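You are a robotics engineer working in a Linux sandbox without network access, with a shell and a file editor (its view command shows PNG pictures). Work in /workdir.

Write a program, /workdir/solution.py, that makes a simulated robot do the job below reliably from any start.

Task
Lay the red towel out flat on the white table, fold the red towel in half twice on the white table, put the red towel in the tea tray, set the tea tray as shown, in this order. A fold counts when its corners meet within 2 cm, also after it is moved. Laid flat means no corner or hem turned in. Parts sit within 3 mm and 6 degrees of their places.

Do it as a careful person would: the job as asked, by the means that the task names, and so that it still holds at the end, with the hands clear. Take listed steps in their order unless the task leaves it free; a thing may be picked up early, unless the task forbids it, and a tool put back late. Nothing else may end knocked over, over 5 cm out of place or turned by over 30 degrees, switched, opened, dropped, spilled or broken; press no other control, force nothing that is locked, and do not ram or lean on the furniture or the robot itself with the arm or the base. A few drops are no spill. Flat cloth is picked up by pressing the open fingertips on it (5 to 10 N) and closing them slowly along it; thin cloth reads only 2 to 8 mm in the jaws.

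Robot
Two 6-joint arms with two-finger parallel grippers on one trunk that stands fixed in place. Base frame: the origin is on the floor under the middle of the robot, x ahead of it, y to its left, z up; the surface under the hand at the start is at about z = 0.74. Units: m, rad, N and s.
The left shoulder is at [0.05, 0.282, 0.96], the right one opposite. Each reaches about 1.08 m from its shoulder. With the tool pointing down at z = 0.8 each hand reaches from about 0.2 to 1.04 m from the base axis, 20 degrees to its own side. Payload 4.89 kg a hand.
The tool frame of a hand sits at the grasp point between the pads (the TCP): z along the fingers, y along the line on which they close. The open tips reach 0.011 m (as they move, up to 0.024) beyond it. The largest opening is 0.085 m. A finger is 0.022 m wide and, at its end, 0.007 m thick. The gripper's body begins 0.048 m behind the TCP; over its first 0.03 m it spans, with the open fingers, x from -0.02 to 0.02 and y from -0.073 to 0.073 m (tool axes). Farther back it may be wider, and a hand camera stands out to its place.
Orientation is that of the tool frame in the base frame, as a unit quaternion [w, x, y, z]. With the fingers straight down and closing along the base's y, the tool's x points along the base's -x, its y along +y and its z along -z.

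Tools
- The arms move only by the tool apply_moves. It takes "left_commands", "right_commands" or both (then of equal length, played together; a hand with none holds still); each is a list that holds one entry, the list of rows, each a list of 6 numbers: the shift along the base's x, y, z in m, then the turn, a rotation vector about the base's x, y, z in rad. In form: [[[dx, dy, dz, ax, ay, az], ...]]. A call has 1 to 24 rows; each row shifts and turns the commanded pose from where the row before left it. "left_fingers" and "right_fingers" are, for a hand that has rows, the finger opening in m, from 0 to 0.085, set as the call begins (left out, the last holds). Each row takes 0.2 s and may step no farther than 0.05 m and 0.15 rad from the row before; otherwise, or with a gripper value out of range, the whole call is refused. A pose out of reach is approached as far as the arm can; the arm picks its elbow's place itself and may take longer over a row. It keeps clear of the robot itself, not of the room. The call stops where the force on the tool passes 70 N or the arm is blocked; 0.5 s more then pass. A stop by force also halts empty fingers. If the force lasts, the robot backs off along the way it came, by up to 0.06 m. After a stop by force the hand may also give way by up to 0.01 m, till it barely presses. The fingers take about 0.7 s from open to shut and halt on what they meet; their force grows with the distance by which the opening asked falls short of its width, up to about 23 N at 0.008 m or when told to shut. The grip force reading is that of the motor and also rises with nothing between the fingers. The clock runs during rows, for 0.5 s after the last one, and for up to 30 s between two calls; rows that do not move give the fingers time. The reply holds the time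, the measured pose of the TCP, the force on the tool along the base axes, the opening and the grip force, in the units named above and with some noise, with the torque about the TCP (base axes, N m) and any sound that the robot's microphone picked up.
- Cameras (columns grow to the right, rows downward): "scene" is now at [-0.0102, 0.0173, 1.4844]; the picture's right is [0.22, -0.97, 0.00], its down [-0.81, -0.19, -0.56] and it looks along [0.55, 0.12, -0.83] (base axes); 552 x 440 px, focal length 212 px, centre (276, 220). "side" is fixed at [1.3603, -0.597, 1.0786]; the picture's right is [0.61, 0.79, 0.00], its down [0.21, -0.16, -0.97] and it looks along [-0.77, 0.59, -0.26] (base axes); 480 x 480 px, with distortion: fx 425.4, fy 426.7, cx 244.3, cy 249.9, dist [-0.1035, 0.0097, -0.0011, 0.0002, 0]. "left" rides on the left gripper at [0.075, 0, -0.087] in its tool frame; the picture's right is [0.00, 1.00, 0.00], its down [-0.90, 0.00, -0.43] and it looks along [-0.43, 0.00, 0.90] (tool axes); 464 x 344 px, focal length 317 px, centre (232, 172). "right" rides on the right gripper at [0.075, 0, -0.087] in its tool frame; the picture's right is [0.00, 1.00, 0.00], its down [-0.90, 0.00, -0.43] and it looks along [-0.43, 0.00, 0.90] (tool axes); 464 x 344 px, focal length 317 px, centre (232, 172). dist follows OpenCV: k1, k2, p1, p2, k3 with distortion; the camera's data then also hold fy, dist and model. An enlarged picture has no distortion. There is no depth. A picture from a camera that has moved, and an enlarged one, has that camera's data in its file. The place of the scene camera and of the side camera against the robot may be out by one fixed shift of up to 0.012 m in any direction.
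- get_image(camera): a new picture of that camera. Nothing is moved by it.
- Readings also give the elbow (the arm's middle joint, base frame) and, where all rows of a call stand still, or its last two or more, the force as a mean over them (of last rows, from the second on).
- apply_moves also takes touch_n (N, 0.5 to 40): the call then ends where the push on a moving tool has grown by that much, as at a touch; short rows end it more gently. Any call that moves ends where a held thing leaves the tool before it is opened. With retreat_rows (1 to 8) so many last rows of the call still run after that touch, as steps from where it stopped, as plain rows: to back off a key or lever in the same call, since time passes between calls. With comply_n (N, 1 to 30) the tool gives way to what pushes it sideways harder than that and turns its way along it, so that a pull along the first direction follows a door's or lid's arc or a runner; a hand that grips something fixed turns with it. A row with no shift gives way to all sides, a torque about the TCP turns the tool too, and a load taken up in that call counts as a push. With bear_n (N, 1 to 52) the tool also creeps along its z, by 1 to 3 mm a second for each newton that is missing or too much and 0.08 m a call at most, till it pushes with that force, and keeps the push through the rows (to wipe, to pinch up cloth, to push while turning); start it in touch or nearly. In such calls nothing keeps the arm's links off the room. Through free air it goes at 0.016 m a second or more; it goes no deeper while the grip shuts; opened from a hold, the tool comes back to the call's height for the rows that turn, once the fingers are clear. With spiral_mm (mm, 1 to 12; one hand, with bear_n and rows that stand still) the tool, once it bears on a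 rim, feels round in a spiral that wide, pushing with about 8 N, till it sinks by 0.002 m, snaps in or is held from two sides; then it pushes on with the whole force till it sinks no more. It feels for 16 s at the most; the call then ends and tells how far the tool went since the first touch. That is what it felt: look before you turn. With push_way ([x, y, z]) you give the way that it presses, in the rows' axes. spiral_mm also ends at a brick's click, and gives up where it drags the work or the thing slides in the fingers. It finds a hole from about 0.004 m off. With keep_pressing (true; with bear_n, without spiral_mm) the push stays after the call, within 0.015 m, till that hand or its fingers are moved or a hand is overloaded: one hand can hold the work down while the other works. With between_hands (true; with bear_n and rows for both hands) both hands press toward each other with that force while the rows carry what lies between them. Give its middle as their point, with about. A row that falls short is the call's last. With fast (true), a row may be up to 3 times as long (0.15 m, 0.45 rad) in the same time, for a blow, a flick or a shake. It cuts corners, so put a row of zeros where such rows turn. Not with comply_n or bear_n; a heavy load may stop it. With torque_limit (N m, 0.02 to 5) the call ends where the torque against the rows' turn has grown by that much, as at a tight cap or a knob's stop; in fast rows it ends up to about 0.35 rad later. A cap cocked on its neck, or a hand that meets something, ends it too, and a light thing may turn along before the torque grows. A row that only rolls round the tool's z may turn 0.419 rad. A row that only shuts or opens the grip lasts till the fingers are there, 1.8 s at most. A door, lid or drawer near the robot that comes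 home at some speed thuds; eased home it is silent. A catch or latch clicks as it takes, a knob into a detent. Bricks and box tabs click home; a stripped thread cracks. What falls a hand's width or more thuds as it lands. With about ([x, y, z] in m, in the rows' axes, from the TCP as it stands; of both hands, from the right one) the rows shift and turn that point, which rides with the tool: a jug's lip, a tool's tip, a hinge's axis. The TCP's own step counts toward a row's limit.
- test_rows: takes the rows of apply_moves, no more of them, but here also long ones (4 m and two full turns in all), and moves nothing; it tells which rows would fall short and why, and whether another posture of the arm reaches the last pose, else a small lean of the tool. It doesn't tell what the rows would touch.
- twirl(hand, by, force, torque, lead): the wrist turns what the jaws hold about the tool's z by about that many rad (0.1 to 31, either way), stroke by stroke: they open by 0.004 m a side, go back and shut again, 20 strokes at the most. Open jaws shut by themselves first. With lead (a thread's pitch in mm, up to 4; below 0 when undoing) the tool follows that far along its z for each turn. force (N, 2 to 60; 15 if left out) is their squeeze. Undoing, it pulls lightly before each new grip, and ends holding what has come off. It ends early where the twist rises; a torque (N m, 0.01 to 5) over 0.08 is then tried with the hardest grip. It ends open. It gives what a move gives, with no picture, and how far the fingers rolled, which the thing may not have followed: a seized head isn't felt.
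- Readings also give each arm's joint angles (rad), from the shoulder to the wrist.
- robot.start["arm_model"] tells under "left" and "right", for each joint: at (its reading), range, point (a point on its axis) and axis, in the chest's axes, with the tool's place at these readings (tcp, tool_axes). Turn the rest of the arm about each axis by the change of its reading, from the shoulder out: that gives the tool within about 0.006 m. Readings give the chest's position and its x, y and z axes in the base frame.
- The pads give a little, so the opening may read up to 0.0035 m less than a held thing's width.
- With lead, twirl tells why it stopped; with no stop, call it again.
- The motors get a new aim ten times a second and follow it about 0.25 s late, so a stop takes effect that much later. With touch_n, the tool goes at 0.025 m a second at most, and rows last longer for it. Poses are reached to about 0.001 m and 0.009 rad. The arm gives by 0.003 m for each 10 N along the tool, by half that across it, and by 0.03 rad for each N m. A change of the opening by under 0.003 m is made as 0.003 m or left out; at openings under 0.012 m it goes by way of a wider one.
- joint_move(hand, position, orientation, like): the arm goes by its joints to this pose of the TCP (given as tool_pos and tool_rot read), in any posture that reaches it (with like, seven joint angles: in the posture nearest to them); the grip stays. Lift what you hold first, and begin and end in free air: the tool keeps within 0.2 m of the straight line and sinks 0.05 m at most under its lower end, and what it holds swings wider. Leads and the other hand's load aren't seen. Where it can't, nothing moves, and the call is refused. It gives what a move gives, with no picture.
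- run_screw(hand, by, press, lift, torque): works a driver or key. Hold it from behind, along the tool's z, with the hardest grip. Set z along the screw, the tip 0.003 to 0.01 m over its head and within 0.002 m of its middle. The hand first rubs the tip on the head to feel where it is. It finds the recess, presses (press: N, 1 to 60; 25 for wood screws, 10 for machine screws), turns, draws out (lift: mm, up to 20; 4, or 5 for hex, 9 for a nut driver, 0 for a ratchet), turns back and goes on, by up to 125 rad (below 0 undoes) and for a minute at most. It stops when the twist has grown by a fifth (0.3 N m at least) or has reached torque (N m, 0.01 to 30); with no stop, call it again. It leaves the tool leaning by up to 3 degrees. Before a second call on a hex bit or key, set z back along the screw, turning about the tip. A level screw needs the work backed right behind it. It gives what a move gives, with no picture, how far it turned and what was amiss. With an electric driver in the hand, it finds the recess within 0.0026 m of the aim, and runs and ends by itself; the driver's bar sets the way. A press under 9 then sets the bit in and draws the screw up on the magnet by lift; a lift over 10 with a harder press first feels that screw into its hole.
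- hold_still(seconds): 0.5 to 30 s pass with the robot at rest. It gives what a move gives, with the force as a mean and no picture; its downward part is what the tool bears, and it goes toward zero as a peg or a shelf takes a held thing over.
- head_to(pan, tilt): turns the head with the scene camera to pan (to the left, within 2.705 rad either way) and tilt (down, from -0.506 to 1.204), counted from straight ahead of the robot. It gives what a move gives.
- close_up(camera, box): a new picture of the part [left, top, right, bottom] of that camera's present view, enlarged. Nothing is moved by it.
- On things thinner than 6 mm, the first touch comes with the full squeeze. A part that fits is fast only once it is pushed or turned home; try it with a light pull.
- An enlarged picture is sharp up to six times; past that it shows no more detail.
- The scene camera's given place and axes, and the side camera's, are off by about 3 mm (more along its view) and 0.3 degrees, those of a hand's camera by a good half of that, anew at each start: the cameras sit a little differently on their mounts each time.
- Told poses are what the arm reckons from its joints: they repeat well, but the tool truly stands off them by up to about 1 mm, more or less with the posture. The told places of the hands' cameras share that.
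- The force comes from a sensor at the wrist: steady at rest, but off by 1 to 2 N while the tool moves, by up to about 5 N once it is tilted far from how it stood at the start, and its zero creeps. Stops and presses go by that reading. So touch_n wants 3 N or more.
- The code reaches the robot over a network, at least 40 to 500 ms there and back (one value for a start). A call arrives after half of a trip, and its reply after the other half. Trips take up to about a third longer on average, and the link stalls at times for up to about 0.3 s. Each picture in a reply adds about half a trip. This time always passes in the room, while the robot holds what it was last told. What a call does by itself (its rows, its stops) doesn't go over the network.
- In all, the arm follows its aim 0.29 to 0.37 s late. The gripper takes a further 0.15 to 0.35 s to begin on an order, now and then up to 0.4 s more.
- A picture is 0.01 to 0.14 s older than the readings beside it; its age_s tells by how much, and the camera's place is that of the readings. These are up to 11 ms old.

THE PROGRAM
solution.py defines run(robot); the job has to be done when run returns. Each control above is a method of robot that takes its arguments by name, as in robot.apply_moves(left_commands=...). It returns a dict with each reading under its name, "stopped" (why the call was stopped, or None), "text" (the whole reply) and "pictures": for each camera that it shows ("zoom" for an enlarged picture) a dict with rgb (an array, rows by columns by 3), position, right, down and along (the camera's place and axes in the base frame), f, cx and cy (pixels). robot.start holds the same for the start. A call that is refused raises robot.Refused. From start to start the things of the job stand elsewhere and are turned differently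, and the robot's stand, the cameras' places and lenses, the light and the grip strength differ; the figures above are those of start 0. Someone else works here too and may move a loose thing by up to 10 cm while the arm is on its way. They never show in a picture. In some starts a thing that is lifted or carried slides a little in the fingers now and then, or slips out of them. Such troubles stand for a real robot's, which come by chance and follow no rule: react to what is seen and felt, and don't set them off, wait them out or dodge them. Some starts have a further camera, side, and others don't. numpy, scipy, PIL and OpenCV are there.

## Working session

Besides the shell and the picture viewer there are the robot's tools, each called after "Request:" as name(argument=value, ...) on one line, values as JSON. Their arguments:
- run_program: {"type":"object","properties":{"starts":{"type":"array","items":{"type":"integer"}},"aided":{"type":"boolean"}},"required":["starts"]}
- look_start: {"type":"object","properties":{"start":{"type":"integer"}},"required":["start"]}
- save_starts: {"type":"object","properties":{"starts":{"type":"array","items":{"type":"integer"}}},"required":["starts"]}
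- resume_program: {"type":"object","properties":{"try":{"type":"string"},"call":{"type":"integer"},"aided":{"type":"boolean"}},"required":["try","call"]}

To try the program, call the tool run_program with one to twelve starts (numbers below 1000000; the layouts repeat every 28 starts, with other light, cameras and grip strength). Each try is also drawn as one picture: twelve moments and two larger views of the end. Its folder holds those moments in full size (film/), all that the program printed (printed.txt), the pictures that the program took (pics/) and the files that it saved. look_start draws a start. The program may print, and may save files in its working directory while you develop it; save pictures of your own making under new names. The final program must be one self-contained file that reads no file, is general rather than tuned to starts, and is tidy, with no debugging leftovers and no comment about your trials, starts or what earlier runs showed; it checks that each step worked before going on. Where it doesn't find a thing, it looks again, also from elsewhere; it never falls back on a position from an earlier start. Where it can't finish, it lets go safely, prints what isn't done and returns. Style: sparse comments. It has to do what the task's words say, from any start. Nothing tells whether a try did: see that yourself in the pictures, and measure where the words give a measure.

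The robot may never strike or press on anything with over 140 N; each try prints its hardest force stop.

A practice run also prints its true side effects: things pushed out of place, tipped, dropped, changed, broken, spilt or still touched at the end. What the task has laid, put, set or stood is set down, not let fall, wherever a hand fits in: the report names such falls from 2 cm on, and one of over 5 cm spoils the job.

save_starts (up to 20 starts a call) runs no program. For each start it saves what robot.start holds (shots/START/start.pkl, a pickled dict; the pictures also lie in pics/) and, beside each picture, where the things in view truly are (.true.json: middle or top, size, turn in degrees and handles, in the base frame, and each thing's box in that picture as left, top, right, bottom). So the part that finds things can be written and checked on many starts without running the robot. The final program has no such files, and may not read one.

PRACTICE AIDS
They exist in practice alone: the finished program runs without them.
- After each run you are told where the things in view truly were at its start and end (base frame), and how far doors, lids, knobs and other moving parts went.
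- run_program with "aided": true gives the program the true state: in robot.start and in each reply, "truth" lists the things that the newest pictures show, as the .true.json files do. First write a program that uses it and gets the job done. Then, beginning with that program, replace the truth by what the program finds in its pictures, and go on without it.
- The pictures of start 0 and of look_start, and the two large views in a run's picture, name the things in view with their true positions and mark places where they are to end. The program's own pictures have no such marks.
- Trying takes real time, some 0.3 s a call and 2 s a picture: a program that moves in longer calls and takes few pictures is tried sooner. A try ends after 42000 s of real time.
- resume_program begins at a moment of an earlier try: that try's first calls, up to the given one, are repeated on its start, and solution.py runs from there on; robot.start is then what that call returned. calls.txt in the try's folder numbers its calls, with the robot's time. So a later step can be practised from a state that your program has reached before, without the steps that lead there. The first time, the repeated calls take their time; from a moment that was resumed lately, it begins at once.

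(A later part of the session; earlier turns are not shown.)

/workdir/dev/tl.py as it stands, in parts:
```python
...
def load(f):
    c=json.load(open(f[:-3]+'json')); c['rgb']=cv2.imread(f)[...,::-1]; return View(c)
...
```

```bash
cd /workdir && python3 - <<'E'
import json,glob
for s in (9,):
    seen={}
    for f in glob.glob('shots/%d/pics/*.true.json'%s)+glob.glob('shots/%d/*.true.json'%s):
        d=json.load(open(f))
        for t in (d if isinstance(d,list) else d.get('things',[])):
            seen[(t['name'],tuple(t.get('centre',t.get('top',[]))))]=t
    for k,t in seen.items():
        if any(w in k[0] for w in ('glass','leaflet','shaker','tray')): print({a:b for a,b in t.items() if a!='box'})
E
ls runs/095_start37 runs/059_start9 | head -60; grep -vE "^\[.*(pin |low look)" runs/095_start37/log.txt | tail -40 | cut -c1-220; cat runs/095_start37/printed.txt
```

```text
{'name': 'tea tray', 'top': [0.395, -0.188, 0.744], 'size': [0.28, 0.194], 'yaw': 0.0}
{'name': 'glass holder', 'centre': [0.273, 0.043, 0.755], 'size': [0.048, 0.048, 0.03], 'yaw': 1.0, 'tilt': 0, 'foot_top_z': [0.74, 0.77]}
{'name': 'gold-rimmed tea glass', 'centre': [0.544, 0.14, 0.78], 'size': [0.05, 0.048, 0.08], 'yaw': 153.0, 'tilt': 0, 'foot_top_z': [0.74, 0.82]}
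{'name': 'glass holder', 'centre': [0.271, 0.129, 0.755], 'size': [0.048, 0.048, 0.03], 'yaw': -1.0, 'tilt': 0, 'foot_top_z': [0.74, 0.77]}
{'name': 'gold-rimmed tea glass', 'centre': [0.391, 0.078, 0.762], 'size': [0.05, 0.048, 0.08], 'yaw': 13.0, 'tilt': 87, 'foot_top_z': [0.726, 0.798]}
{'name': 'glass holder', 'centre': [0.449, 0.065, 0.755], 'size': [0.048, 0.048, 0.03], 'yaw': 106.0, 'tilt': 0, 'foot_top_z': [0.74, 0.77]}
{'name': 'gold-rimmed tea glass', 'centre': [0.448, 0.141, 0.781], 'size': [0.05, 0.048, 0.08], 'yaw': 13.0, 'tilt': 5, 'foot_top_z': [0.739, 0.824]}
{'name': 'sugar shaker', 'centre': [0.547, 0.061, 0.772], 'size': [0.056, 0.056, 0.064], 'yaw': -1.0, 'tilt': 0, 'foot_top_z': [0.74, 0.804]}
{'name': 'tea tray leaflet', 'centre': [0.502, 0.335, 0.875], 'size': [0.42, 0.193, 0.265], 'yaw': 29.0, 'tilt': 71, 'foot_top_z': [0.74, 1.01]}
{'name': 'tea tray', 'centre': [0.395, -0.145, 0.752], 'size': [0.29, 0.29, 0.024], 'yaw': 0.0, 'tilt': 0, 'foot_top_z': [0.74, 0.764]}
{'name': 'fixings tray', 'centre': [0.662, 0.524, 0.82], 'size': [0.2, 0.13, 0.04], 'yaw': 90.0, 'tilt': 0, 'foot_top_z': [0.8, 0.84]}
runs/059_start9:
calls.txt
film.png
log.txt
o_001_1.png
printed.txt
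solution.py

runs/095_start37:
calls.txt
film.png
log.txt
o_001_1.png
printed.txt
solution.py
[  55 c38 t61] > take_fallen [0.39, 0.074] 1.758
[  60 c40 t68] ! take_fallen the fallen glass is not where it was
[  60 c40 t68] ! stand_up the fallen glass is not where it was
[  77 c55 t85] TEA tray [0.396, -0.143] 0.000 gshhh [0.57, 0.71, 0.83, 0.79, 0.7] tray 0.59 [[0.39, 0.074], 1.758]
[  77 c55 t85]     ['err(1.7,-0.1) z0.740 t0', 'err(2.1,-0.5) z0.740 t0', 'err(0.9,1.3) z0.740 t0', 'err(-0.1,0.9) z0.740 t0', 'err(1.1,0.6) z0.740 t0']
[  77 c55 t85] > stand_up
[  77 c55 t85] > take_fallen [0.39, 0.074] 1.758
[  82 c57 t91] ! take_fallen the fallen glass is not where it was
[  82 c57 t91] ! stand_up the fallen glass is not where it was
[ 100 c72 t108] TEA tray [0.396, -0.143] 0.000 gshhh [0.58, 0.69, 0.8, 0.79, 0.67] tray 0.60 [[0.39, 0.074], 1.758]
[ 100 c72 t108]     ['err(1.8,-0.5) z0.740 t0', 'err(2.2,-0.5) z0.740 t0', 'err(1.0,1.0) z0.740 t0', 'err(0.1,0.7) z0.740 t0', 'err(1.0,0.3) z0.740 t0']
[ 100 c72 t108] > stand_up
[ 100 c72 t108] > take_fallen [0.39, 0.074] 1.758
[ 105 c74 t115] ! take_fallen the fallen glass is not where it was
[ 105 c74 t115] ! stand_up the fallen glass is not where it was
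[ 122 c89 t132] TEA tray [0.396, -0.143] 0.000 gshhh [0.58, 0.72, 0.81, 0.79, 0.69] tray 0.60 [[0.391, 0.074], -1.242]
[ 122 c89 t132]     ['err(1.7,0.1) z0.740 t0', 'err(2.3,-0.3) z0.740 t0', 'err(1.1,1.2) z0.740 t0', 'err(0.2,0.9) z0.740 t0', 'err(0.9,0.6) z0.740 t0']
[ 122 c89 t132] > stand_up
[ 122 c89 t132] > take_fallen [0.391, 0.074] -1.242
[ 137 c96 t148] ! take_fallen the fingers met something at the fallen glass
[ 137 c96 t148] ! stand_up the fingers met something at the fallen glass
[ 159 c112 t171] TEA tray [0.396, -0.143] 0.000 gshhh [0.64, 0.74, 0.83, 0.78, 0.73] tray 0.61 [[0.392, 0.074], -1.342]
[ 159 c112 t171]     ['err(1.7,-0.0) z0.740 t0', 'err(2.2,-0.5) z0.740 t0', 'err(1.1,1.0) z0.740 t0', 'err(0.9,1.0) z0.740 t0', 'err(0.5,1.0) z0.740 t0']
[ 159 c112 t171] > stand_up
[ 159 c112 t171] > take_fallen [0.392, 0.074] -1.342
[ 171 c119 t187] ! take_fallen the fingers met something at the fallen glass
[ 171 c119 t187] ! stand_up the fingers met something at the fallen glass
[ 195 c135 t209] TEA tray [0.396, -0.143] 0.000 gshhh [0.64, 0.74, 0.81, 0.77, 0.71] tray 0.61 [[0.391, 0.074], -1.342]
[ 195 c135 t209]     ['err(1.6,0.0) z0.740 t0', 'err(2.3,-0.5) z0.740 t0', 'err(0.8,1.1) z0.740 t0', 'err(0.7,0.9) z0.740 t0', 'err(0.6,1.0) z0.740 t0']
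[ 195 c135 t209] > stand_up
[ 195 c135 t209] > take_fallen [0.391, 0.074] -1.342
[ 207 c142 t225] ! take_fallen the fingers met something at the fallen glass
[ 207 c142 t225] ! stand_up the fingers met something at the fallen glass
[ 229 c158 t247] TEA tray [0.396, -0.143] 0.000 gshhh [0.65, 0.74, 0.82, 0.77, 0.75] tray 0.61 [[0.392, 0.074], -1.342]
[ 229 c158 t247]     ['err(1.8,0.1) z0.740 t0', 'err(2.3,-0.4) z0.740 t0', 'err(1.1,1.1) z0.740 t0', 'err(0.9,0.9) z0.740 t0', 'err(0.7,1.0) z0.740 t0']
[ 229 c158 t247] > stand_up
[ 229 c158 t247] > take_fallen [0.392, 0.074] -1.342
[ 242 c165 t264] ! take_fallen the fingers met something at the fallen glass
[ 242 c165 t264] ! stand_up the fingers met something at the fallen glass
[ 247 c168 t268] END
Trying again: the fallen glass is not where it was
Trying again: the fallen glass is not where it was
Trying again: the fallen glass is not where it was
Trying again: the fallen glass is not where it was
Trying again: the fingers met something at the fallen glass
Trying again: the fingers met something at the fallen glass
Trying again: the fingers met something at the fallen glass
Trying again: the fingers met something at the fallen glass
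Stopped: these are not in place: glass holder, glass holder, glass holder, tea glass, tea glass, tea glass, sugar shaker
Not done: set the tray
```

View /workdir/runs/103_start37/pics/000_scene.png

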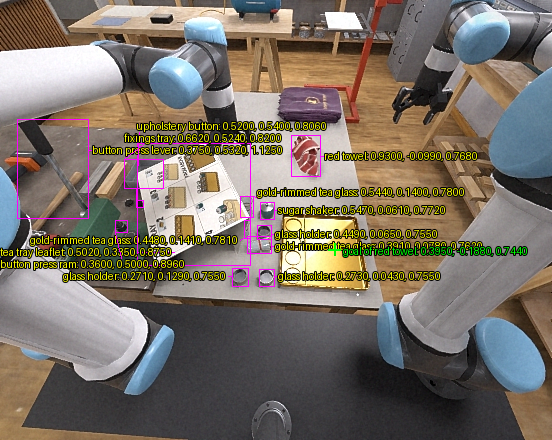

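View /workdir/runs/103_start37/pics/000_left.png

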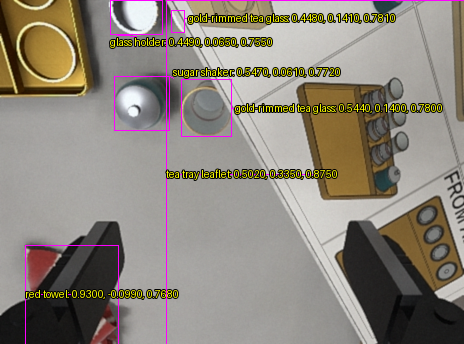

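Request:
run_program(starts=[225,226,227,228,229,230,231,232,234,235,236,237], aided=true)

```text
start 225: the program ran to its end; ended at 573 s after 295 calls; force stops 0; side effects: none; picture: runs/104_start225/film.png
truly, at the start (base frame, m): red towel middle [0.93, -0.049, 0.768], its own corners [[0.955, -0.044, 0.741], [1.036, -0.049, 0.741], [0.87, -0.022, 0.755], [0.772, -0.105, 0.743]], 17% lying open; white table top [0.87, 0.085, 0.74], turned 0.0 degrees; tea tray top [0.395, -0.138, 0.744], turned 0.0 degrees; glass holder middle [0.262, 0.101, 0.755], turned 26.0 degrees; gold-rimmed tea glass middle [0.239, 0.189, 0.78], turned -7.0 degrees; glass holder middle [0.365, 0.111, 0.755], turned 13.0 degrees; gold-rimmed tea glass middle [0.326, 0.189, 0.78], turned -16.0 degrees; glass holder middle [0.444, 0.099, 0.755], turned 1.0 degrees; gold-rimmed tea glass middle [0.447, 0.189, 0.78], turned 50.0 degrees; sugar shaker middle [0.519, 0.099, 0.772], turned -3.0 degrees; tea tray leaflet middle [0.44, 0.344, 0.873], turned 0.0 degrees; fixings tray middle [0.66, 0.57, 0.82], turned 90.0 degrees; tea tray middle [0.395, -0.095, 0.752], turned 0.0 degrees; hex nut middle [0.641, 0.582, 0.809], turned 91.0 degrees; upholstery button middle [0.52, 0.545, 0.806], turned 90.0 degrees; upholstery button middle [0.52, 0.59, 0.806], turned 90.0 degrees
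truly, at the end (base frame, m): red towel middle [0.396, -0.133, 0.747], its own corners [[0.286, -0.058, 0.746], [0.289, -0.059, 0.745], [0.287, -0.058, 0.75], [0.286, -0.059, 0.748]], 26% lying open; white table top [0.87, 0.085, 0.74], turned 0.0 degrees; tea tray top [0.395, -0.138, 0.744], turned 0.0 degrees; glass holder middle [0.291, 0.006, 0.759], turned 54.0 degrees; gold-rimmed tea glass middle [0.421, 0.005, 0.789], turned -16.0 degrees; glass holder middle [0.356, 0.006, 0.759], turned 31.0 degrees; gold-rimmed tea glass middle [0.29, 0.005, 0.789], turned -15.0 degrees; glass holder middle [0.421, 0.005, 0.759], turned -39.0 degrees; gold-rimmed tea glass middle [0.357, 0.006, 0.789], turned 49.0 degrees; sugar shaker middle [0.493, 0.005, 0.776], turned -3.0 degrees; tea tray middle [0.395, -0.095, 0.752], turned 0.0 degrees; tea tray leaflet middle [0.44, 0.344, 0.873], turned 0.0 degrees
truly, parts that move: button press lever turns from 0 (shut) to 80 (open) degrees: -0 at the start, -0 to -0 on the way, -0 at the end
Trying again: the tea glass is not where it was
Done.

start 226: the program ran to its end; ended at 633 s after 324 calls; force stops 0; side effects: none; picture: runs/104_start226/film.png
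truly, at the start (base frame, m): red towel middle [0.93, -0.099, 0.768], its own corners [[0.955, -0.094, 0.741], [1.036, -0.099, 0.741], [0.87, -0.072, 0.755], [0.772, -0.155, 0.743]], 17% lying open; white table top [0.87, 0.035, 0.74], turned 0.0 degrees; tea tray top [0.395, -0.188, 0.744], turned 0.0 degrees; glass holder middle [0.251, 0.057, 0.755], turned -169.0 degrees; gold-rimmed tea glass middle [0.256, 0.137, 0.78], turned 135.0 degrees; glass holder middle [0.344, 0.059, 0.755], turned -13.0 degrees; gold-rimmed tea glass middle [0.34, 0.137, 0.78], turned -141.0 degrees; glass holder middle [0.415, 0.14, 0.755], turned -179.0 degrees; gold-rimmed tea glass middle [0.523, 0.148, 0.78], turned -92.0 degrees; sugar shaker middle [0.516, 0.071, 0.772], turned 171.0 degrees; tea tray leaflet middle [0.439, 0.297, 0.873], turned -1.0 degrees; hex nut middle [0.64, 0.493, 0.809], turned 90.0 degrees; tea tray middle [0.395, -0.145, 0.752], turned 0.0 degrees; upholstery button middle [0.52, 0.45, 0.806], turned 90.0 degrees; fixings tray middle [0.66, 0.52, 0.82], turned 90.0 degrees; hex nut middle [0.641, 0.532, 0.809], turned 91.0 degrees
truly, at the end (base frame, m): red towel middle [0.401, -0.18, 0.748], its own corners [[0.294, -0.11, 0.746], [0.296, -0.106, 0.745], [0.293, -0.101, 0.752], [0.295, -0.102, 0.746]], 26% lying open; white table top [0.87, 0.035, 0.74], turned 0.0 degrees; tea tray top [0.395, -0.188, 0.744], turned 0.0 degrees; glass holder middle [0.291, -0.044, 0.759], turned 145.0 degrees; gold-rimmed tea glass middle [0.291, -0.045, 0.789], turned 123.0 degrees; glass holder middle [0.355, -0.046, 0.759], turned -64.0 degrees; gold-rimmed tea glass middle [0.355, -0.045, 0.789], turned -141.0 degrees; glass holder middle [0.422,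 -0.045, 0.759], turned -180.0 degrees; gold-rimmed tea glass middle [0.421, -0.044, 0.789], turned -126.0 degrees; sugar shaker middle [0.493, -0.045, 0.776], turned 171.0 degrees; tea tray middle [0.395, -0.145, 0.752], turned 0.0 degrees; tea tray leaflet middle [0.439, 0.297, 0.873], turned -1.0 degrees
truly, parts that move: button press lever turns from 0 (shut) to 80 (open) degrees: -0 at the start, -0 to -0 on the way, -0 at the end
Trying again: stopped in row 6 (right hand): the held thing left the tool; the commanded pose is now the measured one
Done.

start 227: the program ran to its end; ended at 657 s after 289 calls; force stops 0; side effects: none; picture: runs/104_start227/film.png
truly, at the start (base frame, m): red towel middle [0.93, -0.049, 0.768], its own corners [[0.955, -0.044, 0.741], [1.036, -0.049, 0.741], [0.87, -0.022, 0.755], [0.772, -0.105, 0.743]], 17% lying open; white table top [0.87, 0.085, 0.74], turned 0.0 degrees; tea tray top [0.395, -0.138, 0.744], turned 0.0 degrees; glass holder middle [0.258, 0.108, 0.755], turned 6.0 degrees; gold-rimmed tea glass middle [0.267, 0.186, 0.78], turned 19.0 degrees; glass holder middle [0.345, 0.126, 0.755], turned -89.0 degrees; gold-rimmed tea glass middle [0.366, 0.192, 0.78], turned 1.0 degrees; glass holder middle [0.462, 0.113, 0.755], turned -5.0 degrees; gold-rimmed tea glass middle [0.496, 0.181, 0.78], turned -5.0 degrees; sugar shaker middle [0.633, 0.188, 0.772], turned 1.0 degrees; tea tray leaflet middle [0.435, 0.338, 0.873], turned -1.0 degrees; tea tray middle [0.395, -0.095, 0.752], turned 0.0 degrees; fixings tray middle [0.66, 0.57, 0.82], turned 90.0 degrees; upholstery button middle [0.52, 0.59, 0.806], turned 90.0 degrees; button press ram middle [0.36, 0.55, 0.896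], slid to 0.0 (shut 0.0, open 0.042)
truly, at the end (base frame, m): red towel middle [0.4, -0.132, 0.747], its own corners [[0.293, -0.061, 0.746], [0.294, -0.063, 0.745], [0.292, -0.052, 0.751], [0.292, -0.054, 0.749]], 27% lying open; white table top [0.87, 0.085, 0.74], turned 0.0 degrees; tea tray top [0.395, -0.139, 0.744], turned 0.0 degrees; glass holder middle [0.291, 0.006, 0.759], turned -42.0 degrees; gold-rimmed tea glass middle [0.291, 0.006, 0.789], turned 8.0 degrees; glass holder middle [0.355, 0.006, 0.759], turned 174.0 degrees; gold-rimmed tea glass middle [0.355, 0.006, 0.789], turned 1.0 degrees; glass holder middle [0.421, 0.005, 0.759], turned -34.0 degrees; gold-rimmed tea glass middle [0.421, 0.005, 0.789], turned -6.0 degrees; sugar shaker middle [0.495, 0.004, 0.776], turned 1.0 degrees; tea tray middle [0.395, -0.096, 0.752], turned 0.0 degrees; tea tray leaflet middle [0.435, 0.338, 0.873], turned -1.0 degrees
truly, parts that move: button press ram slides from 0 (shut) to 42 (open) mm: 0 at the start, 0 to 0 on the way, 0 at the end
Done.

start 228: the program ran to its end; ended at 569 s after 303 calls; force stops 0; side effects: none; picture: runs/104_start228/film.png
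truly, at the start (base frame, m): red towel middle [0.93, -0.049, 0.768], its own corners [[0.955, -0.044, 0.741], [1.036, -0.049, 0.741], [0.87, -0.022, 0.755], [0.772, -0.105, 0.743]], 17% lying open; white table top [0.87, 0.085, 0.74], turned 0.0 degrees; tea tray top [0.395, -0.138, 0.744], turned 0.0 degrees; glass holder middle [0.259, 0.127, 0.755], turned 7.0 degrees; gold-rimmed tea glass middle [0.287, 0.202, 0.78], turned -10.0 degrees; glass holder middle [0.34, 0.102, 0.755], turned -13.0 degrees; gold-rimmed tea glass middle [0.358, 0.189, 0.78], turned 3.0 degrees; glass holder middle [0.424, 0.106, 0.755], turned -176.0 degrees; gold-rimmed tea glass middle [0.435, 0.177, 0.78], turned -6.0 degrees; sugar shaker middle [0.518, 0.16, 0.772], turned -59.0 degrees; tea tray leaflet middle [0.44, 0.344, 0.873], turned 0.0 degrees; button press lever middle [0.375, 0.582, 1.125], turned to -0.0 degrees (shut 0.0, open 80.0); button press ram middle [0.36, 0.55, 0.896], slid to 0.0 (shut 0.0, open 0.042); upholstery button middle [0.52, 0.545, 0.806], turned 90.0 degrees; tea tray middle [0.395, -0.095, 0.752], turned 0.0 degrees; upholstery button middle [0.52, 0.59, 0.806], turned 90.0 degrees
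truly, at the end (base frame, m): red towel middle [0.399, -0.133, 0.747], its own corners [[0.289, -0.06, 0.745], [0.295, -0.058, 0.745], [0.292, -0.057, 0.752], [0.29, -0.061, 0.747]], 27% lying open; white table top [0.87, 0.085, 0.74], turned 0.0 degrees; tea tray top [0.395, -0.138, 0.744], turned 0.0 degrees; glass holder middle [0.42, 0.007, 0.759], turned -22.0 degrees; gold-rimmed tea glass middle [0.42, 0.006, 0.789], turned -22.0 degrees; glass holder middle [0.29, 0.006, 0.759], turned -59.0 degrees; gold-rimmed tea glass middle [0.29, 0.006, 0.789], turned 1.0 degrees; glass holder middle [0.355, 0.006, 0.759], turned 115.0 degrees; gold-rimmed tea glass middle [0.355, 0.006, 0.789], turned -5.0 degrees; sugar shaker middle [0.493, 0.005, 0.776], turned -58.0 degrees; tea tray middle [0.395, -0.095, 0.752], turned 0.0 degrees; tea tray leaflet middle [0.44, 0.344, 0.873], turned 0.0 degrees
truly, parts that move: button press lever turns from 0 (shut) to 80 (open) degrees: -0 at the start, -0 to -0 on the way, -0 at the end; button press ram slides from 0 (shut) to 42 (open) mm: 0 at the start, 0 to 0 on the way, 0 at the end
Trying again: the glass holder has moved
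Done.

start 229: the program ran to its end; ended at 707 s after 367 calls; force stops 0; side effects: none; picture: runs/104_start229/film.png
truly, at the start (base frame, m): red towel middle [0.93, -0.049, 0.768], its own corners [[0.955, -0.044, 0.741], [1.036, -0.049, 0.741], [0.87, -0.022, 0.755], [0.772, -0.105, 0.743]], 17% lying open; white table top [0.87, 0.085, 0.74], turned 0.0 degrees; tea tray top [0.395, -0.138, 0.744], turned 0.0 degrees; glass holder middle [0.27, 0.093, 0.755], turned 5.0 degrees; gold-rimmed tea glass middle [0.27, 0.175, 0.78], turned 3.0 degrees; glass holder middle [0.34, 0.094, 0.755], turned -6.0 degrees; gold-rimmed tea glass middle [0.337, 0.177, 0.78], turned 0.0 degrees; glass holder middle [0.439, 0.102, 0.755], turned 10.0 degrees; gold-rimmed tea glass middle [0.432, 0.18, 0.78], turned -2.0 degrees; sugar shaker middle [0.519, 0.156, 0.772], turned -8.0 degrees; tea tray leaflet middle [0.432, 0.341, 0.873], turned -1.0 degrees; upholstery button middle [0.52, 0.5, 0.806], turned 90.0 degrees; fixings tray middle [0.66, 0.57, 0.82], turned 90.0 degrees; upholstery button middle [0.52, 0.545, 0.806], turned 90.0 degrees; tea tray middle [0.395, -0.095, 0.752], turned 0.0 degrees; upholstery button middle [0.52, 0.59, 0.806], turned 90.0 degrees
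truly, at the end (base frame, m): red towel middle [0.409, -0.133, 0.748], its own corners [[0.31, -0.054, 0.748], [0.299, -0.062, 0.747], [0.297, -0.058, 0.749], [0.299, -0.064, 0.75]], 27% lying open; white table top [0.87, 0.085, 0.74], turned 0.0 degrees; tea tray top [0.395, -0.138, 0.744], turned 0.0 degrees; glass holder middle [0.291, 0.006, 0.759], turned 35.0 degrees; gold-rimmed tea glass middle [0.292, 0.007, 0.789], turned -8.0 degrees; glass holder middle [0.356, 0.006, 0.759], turned -81.0 degrees; gold-rimmed tea glass middle [0.356, 0.006, 0.789], turned 0.0 degrees; glass holder middle [0.421, 0.006, 0.759], turned -46.0 degrees; gold-rimmed tea glass middle [0.421, 0.005, 0.789], turned -1.0 degrees; sugar shaker middle [0.494, 0.005, 0.776], turned -7.0 degrees; tea tray middle [0.395, -0.095, 0.752], turned 0.0 degrees; tea tray leaflet middle [0.432, 0.341, 0.873], turned -1.0 degrees
truly, parts that move: button press lever turns from 0 (shut) to 80 (open) degrees: -0 at the start, -0 to -0 on the way, -0 at the end
Trying again: stopped in row 5 (right hand): the held thing left the tool; the commanded pose is now the measured one
Done.

start 230: the program ran to its end; ended at 1059 s after 493 calls; force stops 0; side effects: none; picture: runs/104_start230/film.png
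truly, at the start (base frame, m): red towel middle [0.93, -0.099, 0.768], its own corners [[0.955, -0.094, 0.741], [1.036, -0.099, 0.741], [0.87, -0.072, 0.755], [0.772, -0.155, 0.743]], 17% lying open; white table top [0.87, 0.035, 0.74], turned 0.0 degrees; tea tray top [0.395, -0.188, 0.744], turned 0.0 degrees; glass holder middle [0.245, 0.059, 0.755], turned -5.0 degrees; gold-rimmed tea glass middle [0.253, 0.128, 0.78], turned -179.0 degrees; glass holder middle [0.334, 0.047, 0.755], turned -3.0 degrees; gold-rimmed tea glass middle [0.345, 0.126, 0.78], turned 7.0 degrees; glass holder middle [0.539, 0.046, 0.755], turned 118.0 degrees; gold-rimmed tea glass middle [0.43, 0.078, 0.78], turned 7.0 degrees; sugar shaker middle [0.542, 0.131, 0.772], turned 49.0 degrees; hex nut middle [0.686, 0.458, 0.809], turned 93.0 degrees; hex nut middle [0.642, 0.46, 0.809], turned 89.0 degrees; tea tray leaflet middle [0.439, 0.299, 0.873], turned -1.0 degrees; hex nut middle [0.64, 0.493, 0.809], turned 90.0 degrees; hex nut middle [0.686, 0.495, 0.809], turned 92.0 degrees; upholstery button middle [0.52, 0.45, 0.806], turned 90.0 degrees
truly, at the end (base frame, m): red towel middle [0.402, -0.183, 0.749], its own corners [[0.301, -0.099, 0.748], [0.29, -0.112, 0.755], [0.283, -0.121, 0.752], [0.309, -0.103, 0.751]], 26% lying open; white table top [0.87, 0.035, 0.74], turned 0.0 degrees; tea tray top [0.395, -0.188, 0.744], turned 0.0 degrees; glass holder middle [0.356, -0.045, 0.759], turned -56.0 degrees; gold-rimmed tea glass middle [0.421, -0.044, 0.789], turned 170.0 degrees; glass holder middle [0.29, -0.044, 0.759], turned -47.0 degrees; gold-rimmed tea glass middle [0.355, -0.044, 0.789], turned 6.0 degrees; glass holder middle [0.421, -0.045, 0.759],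 turned 73.0 degrees; gold-rimmed tea glass middle [0.29, -0.044, 0.789], turned 5.0 degrees; sugar shaker middle [0.494, -0.046, 0.776], turned 49.0 degrees; tea tray middle [0.395, -0.145, 0.752], turned 0.0 degrees; tea tray leaflet middle [0.439, 0.299, 0.873], turned -1.0 degrees
truly, parts that move: button press lever turns from 0 (shut) to 80 (open) degrees: -0 at the start, -0 to -0 on the way, -0 at the end; button press ram slides from 0 (shut) to 42 (open) mm: 0 at the start, 0 to 0 on the way, 0 at the end
Starting over, as this failed: fold it once
Done.

start 231: the program ran to its end; ended at 1678 s after 650 calls; force stops 0; side effects: tt towel is still touched; picture: runs/104_start231/film.png
truly, at the start (base frame, m): red towel middle [0.93, -0.049, 0.768], its own corners [[0.955, -0.044, 0.741], [1.036, -0.049, 0.741], [0.87, -0.022, 0.755], [0.772, -0.105, 0.743]], 17% lying open; white table top [0.87, 0.085, 0.74], turned 0.0 degrees; tea tray top [0.395, -0.138, 0.744], turned 0.0 degrees; glass holder middle [0.27, 0.108, 0.755], turned -5.0 degrees; gold-rimmed tea glass middle [0.291, 0.201, 0.78], turned 174.0 degrees; glass holder middle [0.357, 0.097, 0.755], turned -4.0 degrees; gold-rimmed tea glass middle [0.365, 0.189, 0.78], turned -7.0 degrees; glass holder middle [0.575, 0.187, 0.755], turned -59.0 degrees; gold-rimmed tea glass middle [0.446, 0.154, 0.78], turned 138.0 degrees; sugar shaker middle [0.541, 0.106, 0.772], turned 3.0 degrees; tea tray leaflet middle [0.44, 0.344, 0.873], turned 0.0 degrees; upholstery button middle [0.52, 0.5, 0.806], turned 90.0 degrees; hex nut middle [0.642, 0.51, 0.809], turned 89.0 degrees; hex nut middle [0.686, 0.508, 0.809], turned 93.0 degrees; hex nut middle [0.64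, 0.543, 0.809], turned 90.0 degrees; upholstery button middle [0.52, 0.545, 0.806], turned 90.0 degrees
truly, at the end (base frame, m): red towel middle [0.741, -0.032, 0.952], its own corners [[0.726, 0.188, 1.068], [0.72, 0.169, 0.837], [0.744, -0.264, 0.813], [0.731, -0.217, 1.042]], 12% lying open; white table top [0.87, 0.085, 0.74], turned 0.0 degrees; tea tray top [0.395, -0.138, 0.744], turned 0.0 degrees; glass holder middle [0.27, 0.108, 0.755], turned -5.0 degrees; gold-rimmed tea glass middle [0.291, 0.201, 0.78], turned 174.0 degrees; glass holder middle [0.357, 0.097, 0.755], turned -4.0 degrees; gold-rimmed tea glass middle [0.365, 0.189, 0.78], turned -7.0 degrees; glass holder middle [0.575, 0.187, 0.755], turned -59.0 degrees; gold-rimmed tea glass middle [0.446, 0.154, 0.78], turned 138.0 degrees; sugar shaker middle [0.541, 0.106, 0.772], turned 3.0 degrees; tea tray leaflet middle [0.44, 0.344, 0.873], turned 0.0 degrees
truly, parts that move: button press lever turns from 0 (shut) to 80 (open) degrees: -0 at the start, -0 to -0 on the way, -0 at the end; button press ram slides from 0 (shut) to 42 (open) mm: 0 at the start, 0 to 0 on the way, 0 at the end
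Starting over, as this failed: fold it once
Starting over, as this failed: fold it once

start 232: the program ran to its end; ended at 723 s after 346 calls; force stops 0; side effects: none; picture: runs/104_start232/film.png
truly, at the start (base frame, m): red towel middle [0.93, -0.049, 0.768], its own corners [[0.955, -0.044, 0.741], [1.036, -0.049, 0.741], [0.87, -0.022, 0.755], [0.772, -0.105, 0.743]], 17% lying open; white table top [0.87, 0.085, 0.74], turned 0.0 degrees; tea tray top [0.395, -0.138, 0.744], turned 0.0 degrees; glass holder middle [0.256, 0.097, 0.755], turned 16.0 degrees; gold-rimmed tea glass middle [0.291, 0.177, 0.78], turned 1.0 degrees; glass holder middle [0.357, 0.107, 0.755], turned -4.0 degrees; gold-rimmed tea glass middle [0.367, 0.192, 0.78], turned -4.0 degrees; glass holder middle [0.442, 0.114, 0.755], turned 164.0 degrees; gold-rimmed tea glass middle [0.506, 0.193, 0.78], turned 142.0 degrees; sugar shaker middle [0.605, 0.191, 0.772], turned 1.0 degrees; tea tray leaflet middle [0.44, 0.344, 0.873], turned 0.0 degrees; upholstery button middle [0.52, 0.5, 0.806], turned 90.0 degrees; upholstery button middle [0.52, 0.545, 0.806], turned 90.0 degrees; button press ram middle [0.36, 0.55, 0.896], slid to 0.0 (shut 0.0, open 0.042); button press lever middle [0.375, 0.582, 1.125], turned to -0.0 degrees (shut 0.0, open 80.0); upholstery button middle [0.52, 0.59, 0.806], turned 90.0 degrees
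truly, at the end (base frame, m): red towel middle [0.405, -0.129, 0.748], its own corners [[0.306, -0.051, 0.745], [0.296, -0.06, 0.745], [0.293, -0.051, 0.745], [0.295, -0.052, 0.752]], 26% lying open; white table top [0.87, 0.085, 0.74], turned 0.0 degrees; tea tray top [0.392, -0.137, 0.744], turned -1.0 degrees; glass holder middle [0.289, 0.008, 0.759], turned -8.0 degrees; gold-rimmed tea glass middle [0.29, 0.008, 0.789], turned -10.0 degrees; glass holder middle [0.356, 0.007, 0.759], turned -90.0 degrees; gold-rimmed tea glass middle [0.356, 0.007, 0.789], turned -3.0 degrees; glass holder middle [0.421, 0.005, 0.759], turned 165.0 degrees; gold-rimmed tea glass middle [0.421, 0.005, 0.789], turned 142.0 degrees; sugar shaker middle [0.492, 0.003, 0.776], turned 6.0 degrees; tea tray middle [0.393, -0.094, 0.752], turned -1.0 degrees; tea tray leaflet middle [0.44, 0.344, 0.873], turned 0.0 degrees
truly, parts that move: button press ram slides from 0 (shut) to 42 (open) mm: 0 at the start, 0 to 0 on the way, 0 at the end; button press lever turns from 0 (shut) to 80 (open) degrees: -0 at the start, -0 to -0 on the way, -0 at the end
Done.

start 234: the program ran to its end; ended at 729 s after 336 calls; force stops 0; side effects: none; picture: runs/104_start234/film.png
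truly, at the start (base frame, m): red towel middle [0.93, -0.049, 0.768], its own corners [[0.955, -0.044, 0.741], [1.036, -0.049, 0.741], [0.87, -0.022, 0.755], [0.772, -0.105, 0.743]], 17% lying open; white table top [0.87, 0.085, 0.74], turned 0.0 degrees; tea tray top [0.395, -0.138, 0.744], turned 0.0 degrees; glass holder middle [0.25, 0.093, 0.755], turned -97.0 degrees; gold-rimmed tea glass middle [0.286, 0.192, 0.78], turned 6.0 degrees; glass holder middle [0.572, 0.199, 0.755], turned 175.0 degrees; gold-rimmed tea glass middle [0.368, 0.174, 0.78], turned -4.0 degrees; glass holder middle [0.414, 0.103, 0.755], turned 84.0 degrees; gold-rimmed tea glass middle [0.449, 0.189, 0.78], turned -167.0 degrees; sugar shaker middle [0.511, 0.105, 0.772], turned 17.0 degrees; tea tray leaflet middle [0.44, 0.344, 0.873], turned 0.0 degrees; tea tray middle [0.395, -0.095, 0.752], turned 0.0 degrees; button press lever middle [0.375, 0.582, 1.125], turned to -0.0 degrees (shut 0.0, open 80.0); button press ram middle [0.36, 0.55, 0.896], slid to 0.0 (shut 0.0, open 0.042); upholstery button middle [0.52, 0.545, 0.806], turned 90.0 degrees
truly, at the end (base frame, m): red towel middle [0.407, -0.131, 0.749], its own corners [[0.299, -0.056, 0.746], [0.305, -0.06, 0.745], [0.297, -0.05, 0.75], [0.299, -0.051, 0.748]], 26% lying open; white table top [0.87, 0.085, 0.74], turned 0.0 degrees; tea tray top [0.394, -0.139, 0.744], turned -1.0 degrees; glass holder middle [0.356, 0.005, 0.759], turned -105.0 degrees; gold-rimmed tea glass middle [0.421, 0.004, 0.789], turned -5.0 degrees; glass holder middle [0.421, 0.004, 0.759], turned 174.0 degrees; gold-rimmed tea glass middle [0.292, 0.005, 0.789], turned -3.0 degrees; glass holder middle [0.291, 0.005, 0.759],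 turned -36.0 degrees; gold-rimmed tea glass middle [0.357, 0.005, 0.789], turned -167.0 degrees; sugar shaker middle [0.493, 0.002, 0.776], turned 17.0 degrees; tea tray middle [0.395, -0.096, 0.752], turned -1.0 degrees; tea tray leaflet middle [0.44, 0.344, 0.873], turned 0.0 degrees
truly, parts that move: button press lever turns from 0 (shut) to 80 (open) degrees: -0 at the start, -0 to -0 on the way, -0 at the end; button press ram slides from 0 (shut) to 42 (open) mm: 0 at the start, 0 to 0 on the way, 0 at the end
Trying again: the glass holder did not go into its place
Done.

start 235: the program ran to its end; ended at 609 s after 274 calls; force stops 0; side effects: none; picture: runs/104_start235/film.png
truly, at the start (base frame, m): red towel middle [0.93, -0.049, 0.768], its own corners [[0.955, -0.044, 0.741], [1.036, -0.049, 0.741], [0.87, -0.022, 0.755], [0.772, -0.105, 0.743]], 17% lying open; white table top [0.87, 0.085, 0.74], turned 0.0 degrees; tea tray top [0.395, -0.138, 0.744], turned 0.0 degrees; glass holder middle [0.287, 0.117, 0.755], turned 0.0 degrees; gold-rimmed tea glass middle [0.27, 0.189, 0.78], turned -77.0 degrees; glass holder middle [0.364, 0.109, 0.755], turned 3.0 degrees; gold-rimmed tea glass middle [0.353, 0.197, 0.78], turned -13.0 degrees; glass holder middle [0.5, 0.114, 0.755], turned 93.0 degrees; gold-rimmed tea glass middle [0.553, 0.189, 0.78], turned 125.0 degrees; sugar shaker middle [0.461, 0.191, 0.772], turned -102.0 degrees; tea tray leaflet middle [0.44, 0.344, 0.873], turned 0.0 degrees; hex nut middle [0.641, 0.511, 0.809], turned 89.0 degrees; hex nut middle [0.686, 0.509, 0.809], turned 93.0 degrees; upholstery button middle [0.52, 0.5, 0.806], turned 90.0 degrees; hex nut middle [0.64, 0.544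, 0.809], turned 90.0 degrees; hex nut middle [0.686, 0.545, 0.809], turned 92.0 degrees
truly, at the end (base frame, m): red towel middle [0.402, -0.133, 0.747], its own corners [[0.295, -0.06, 0.746], [0.3, -0.059, 0.745], [0.295, -0.052, 0.749], [0.293, -0.057, 0.749]], 27% lying open; white table top [0.87, 0.085, 0.74], turned 0.0 degrees; tea tray top [0.395, -0.138, 0.744], turned 0.0 degrees; glass holder middle [0.356, 0.005, 0.759], turned -70.0 degrees; gold-rimmed tea glass middle [0.29, 0.006, 0.789], turned -89.0 degrees; glass holder middle [0.29, 0.006, 0.759], turned 37.0 degrees; gold-rimmed tea glass middle [0.357, 0.005, 0.789], turned -13.0 degrees; glass holder middle [0.421, 0.006, 0.759], turned 18.0 degrees; gold-rimmed tea glass middle [0.422, 0.006, 0.789], turned 123.0 degrees; sugar shaker middle [0.494, 0.005, 0.776], turned -102.0 degrees; tea tray middle [0.395, -0.095, 0.752], turned 0.0 degrees; tea tray leaflet middle [0.44, 0.344, 0.873], turned 0.0 degrees
truly, parts that move: button press lever turns from 0 (shut) to 80 (open) degrees: -0 at the start, -0 to -0 on the way, -0 at the end; button press ram slides from 0 (shut) to 42 (open) mm: 0 at the start, 0 to 0 on the way, 0 at the end
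Done.

start 236: the program ran to its end; ended at 1029 s after 422 calls; force stops 0; side effects: none; picture: runs/104_start236/film.png
truly, at the start (base frame, m): red towel middle [0.93, -0.099, 0.768], its own corners [[0.955, -0.094, 0.741], [1.036, -0.099, 0.741], [0.87, -0.072, 0.755], [0.772, -0.155, 0.743]], 17% lying open; white table top [0.87, 0.035, 0.74], turned 0.0 degrees; tea tray top [0.395, -0.188, 0.744], turned 0.0 degrees; glass holder middle [0.242, 0.051, 0.755], turned 78.0 degrees; gold-rimmed tea glass middle [0.261, 0.148, 0.78], turned -17.0 degrees; glass holder middle [0.343, 0.086, 0.755], turned -70.0 degrees; gold-rimmed tea glass middle [0.367, 0.158, 0.78], turned -1.0 degrees; glass holder middle [0.442, 0.068, 0.755], turned 8.0 degrees; gold-rimmed tea glass middle [0.454, 0.14, 0.78], turned 0.0 degrees; sugar shaker middle [0.544, 0.121, 0.772], turned 66.0 degrees; tea tray leaflet middle [0.439, 0.297, 0.873], turned -1.0 degrees; tea tray middle [0.395, -0.145, 0.752], turned 0.0 degrees; button press lever middle [0.375, 0.532, 1.125], turned to -0.0 degrees (shut 0.0, open 80.0); button press ram middle [0.36, 0.5, 0.896], slid to 0.0 (shut 0.0, open 0.042)
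truly, at the end (base frame, m): red towel middle [0.406, -0.183, 0.748], its own corners [[0.305, -0.107, 0.745], [0.297, -0.109, 0.747], [0.295, -0.107, 0.749], [0.297, -0.111, 0.75]], 26% lying open; white table top [0.87, 0.035, 0.74], turned 0.0 degrees; tea tray top [0.395, -0.188, 0.744], turned 0.0 degrees; glass holder middle [0.291, -0.044, 0.759], turned 49.0 degrees; gold-rimmed tea glass middle [0.291, -0.044, 0.789], turned -29.0 degrees; glass holder middle [0.42, -0.044, 0.759], turned -156.0 degrees; gold-rimmed tea glass middle [0.42, -0.044, 0.789], turned -1.0 degrees; glass holder middle [0.355, -0.046, 0.759], turned -38.0 degrees; gold-rimmed tea glass middle [0.355, -0.045, 0.789], turned 0.0 degrees; sugar shaker middle [0.492, -0.045, 0.776], turned 66.0 degrees; tea tray middle [0.395, -0.145, 0.752], turned 0.0 degrees; tea tray leaflet middle [0.439, 0.297, 0.873], turned -1.0 degrees
truly, parts that move: button press lever turns from 0 (shut) to 80 (open) degrees: -0 at the start, -0 to -0 on the way, -0 at the end; button press ram slides from 0 (shut) to 42 (open) mm: 0 at the start, 0 to 0 on the way, 0 at the end
Starting over, as this failed: fold it once
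Done.

start 237: the program ran to its end; ended at 533 s after 288 calls; force stops 0; side effects: none; picture: runs/104_start237/film.png
truly, at the start (base frame, m): red towel middle [0.93, -0.049, 0.768], its own corners [[0.955, -0.044, 0.741], [1.036, -0.049, 0.741], [0.87, -0.022, 0.755], [0.772, -0.105, 0.743]], 17% lying open; white table top [0.87, 0.085, 0.74], turned 0.0 degrees; tea tray top [0.395, -0.138, 0.744], turned 0.0 degrees; glass holder middle [0.251, 0.107, 0.755], turned -54.0 degrees; gold-rimmed tea glass middle [0.283, 0.194, 0.78], turned -10.0 degrees; glass holder middle [0.359, 0.112, 0.755], turned -24.0 degrees; gold-rimmed tea glass middle [0.401, 0.202, 0.78], turned -12.0 degrees; glass holder middle [0.448, 0.113, 0.755], turned -8.0 degrees; gold-rimmed tea glass middle [0.5, 0.198, 0.78], turned -124.0 degrees; sugar shaker middle [0.534, 0.112, 0.772], turned -7.0 degrees; tea tray leaflet middle [0.44, 0.344, 0.873], turned 0.0 degrees; upholstery button middle [0.52, 0.5, 0.806], turned 90.0 degrees; fixings tray middle [0.66, 0.57, 0.82], turned 90.0 degrees; hex nut middle [0.641, 0.582, 0.809], turned 91.0 degrees; upholstery button middle [0.52, 0.545, 0.806], turned 90.0 degrees; upholstery button middle [0.52, 0.59, 0.806], turned 90.0 degrees
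truly, at the end (base frame, m): red towel middle [0.396, -0.132, 0.747], its own corners [[0.286, -0.058, 0.747], [0.292, -0.056, 0.745], [0.29, -0.054, 0.749], [0.286, -0.056, 0.749]], 26% lying open; white table top [0.87, 0.085, 0.74], turned 0.0 degrees; tea tray top [0.395, -0.138, 0.744], turned 0.0 degrees; glass holder middle [0.289, 0.006, 0.759], turned -76.0 degrees; gold-rimmed tea glass middle [0.289, 0.006, 0.789], turned -22.0 degrees; glass holder middle [0.355, 0.005, 0.759], turned -35.0 degrees; gold-rimmed tea glass middle [0.355, 0.005, 0.789], turned -13.0 degrees; glass holder middle [0.422, 0.005, 0.759], turned -10.0 degrees; gold-rimmed tea glass middle [0.422, 0.004, 0.789], turned -124.0 degrees; sugar shaker middle [0.494, 0.005, 0.776], turned -8.0 degrees; tea tray middle [0.395, -0.095, 0.752], turned 0.0 degrees; tea tray leaflet middle [0.44, 0.344, 0.873], turned 0.0 degrees
Done.
```

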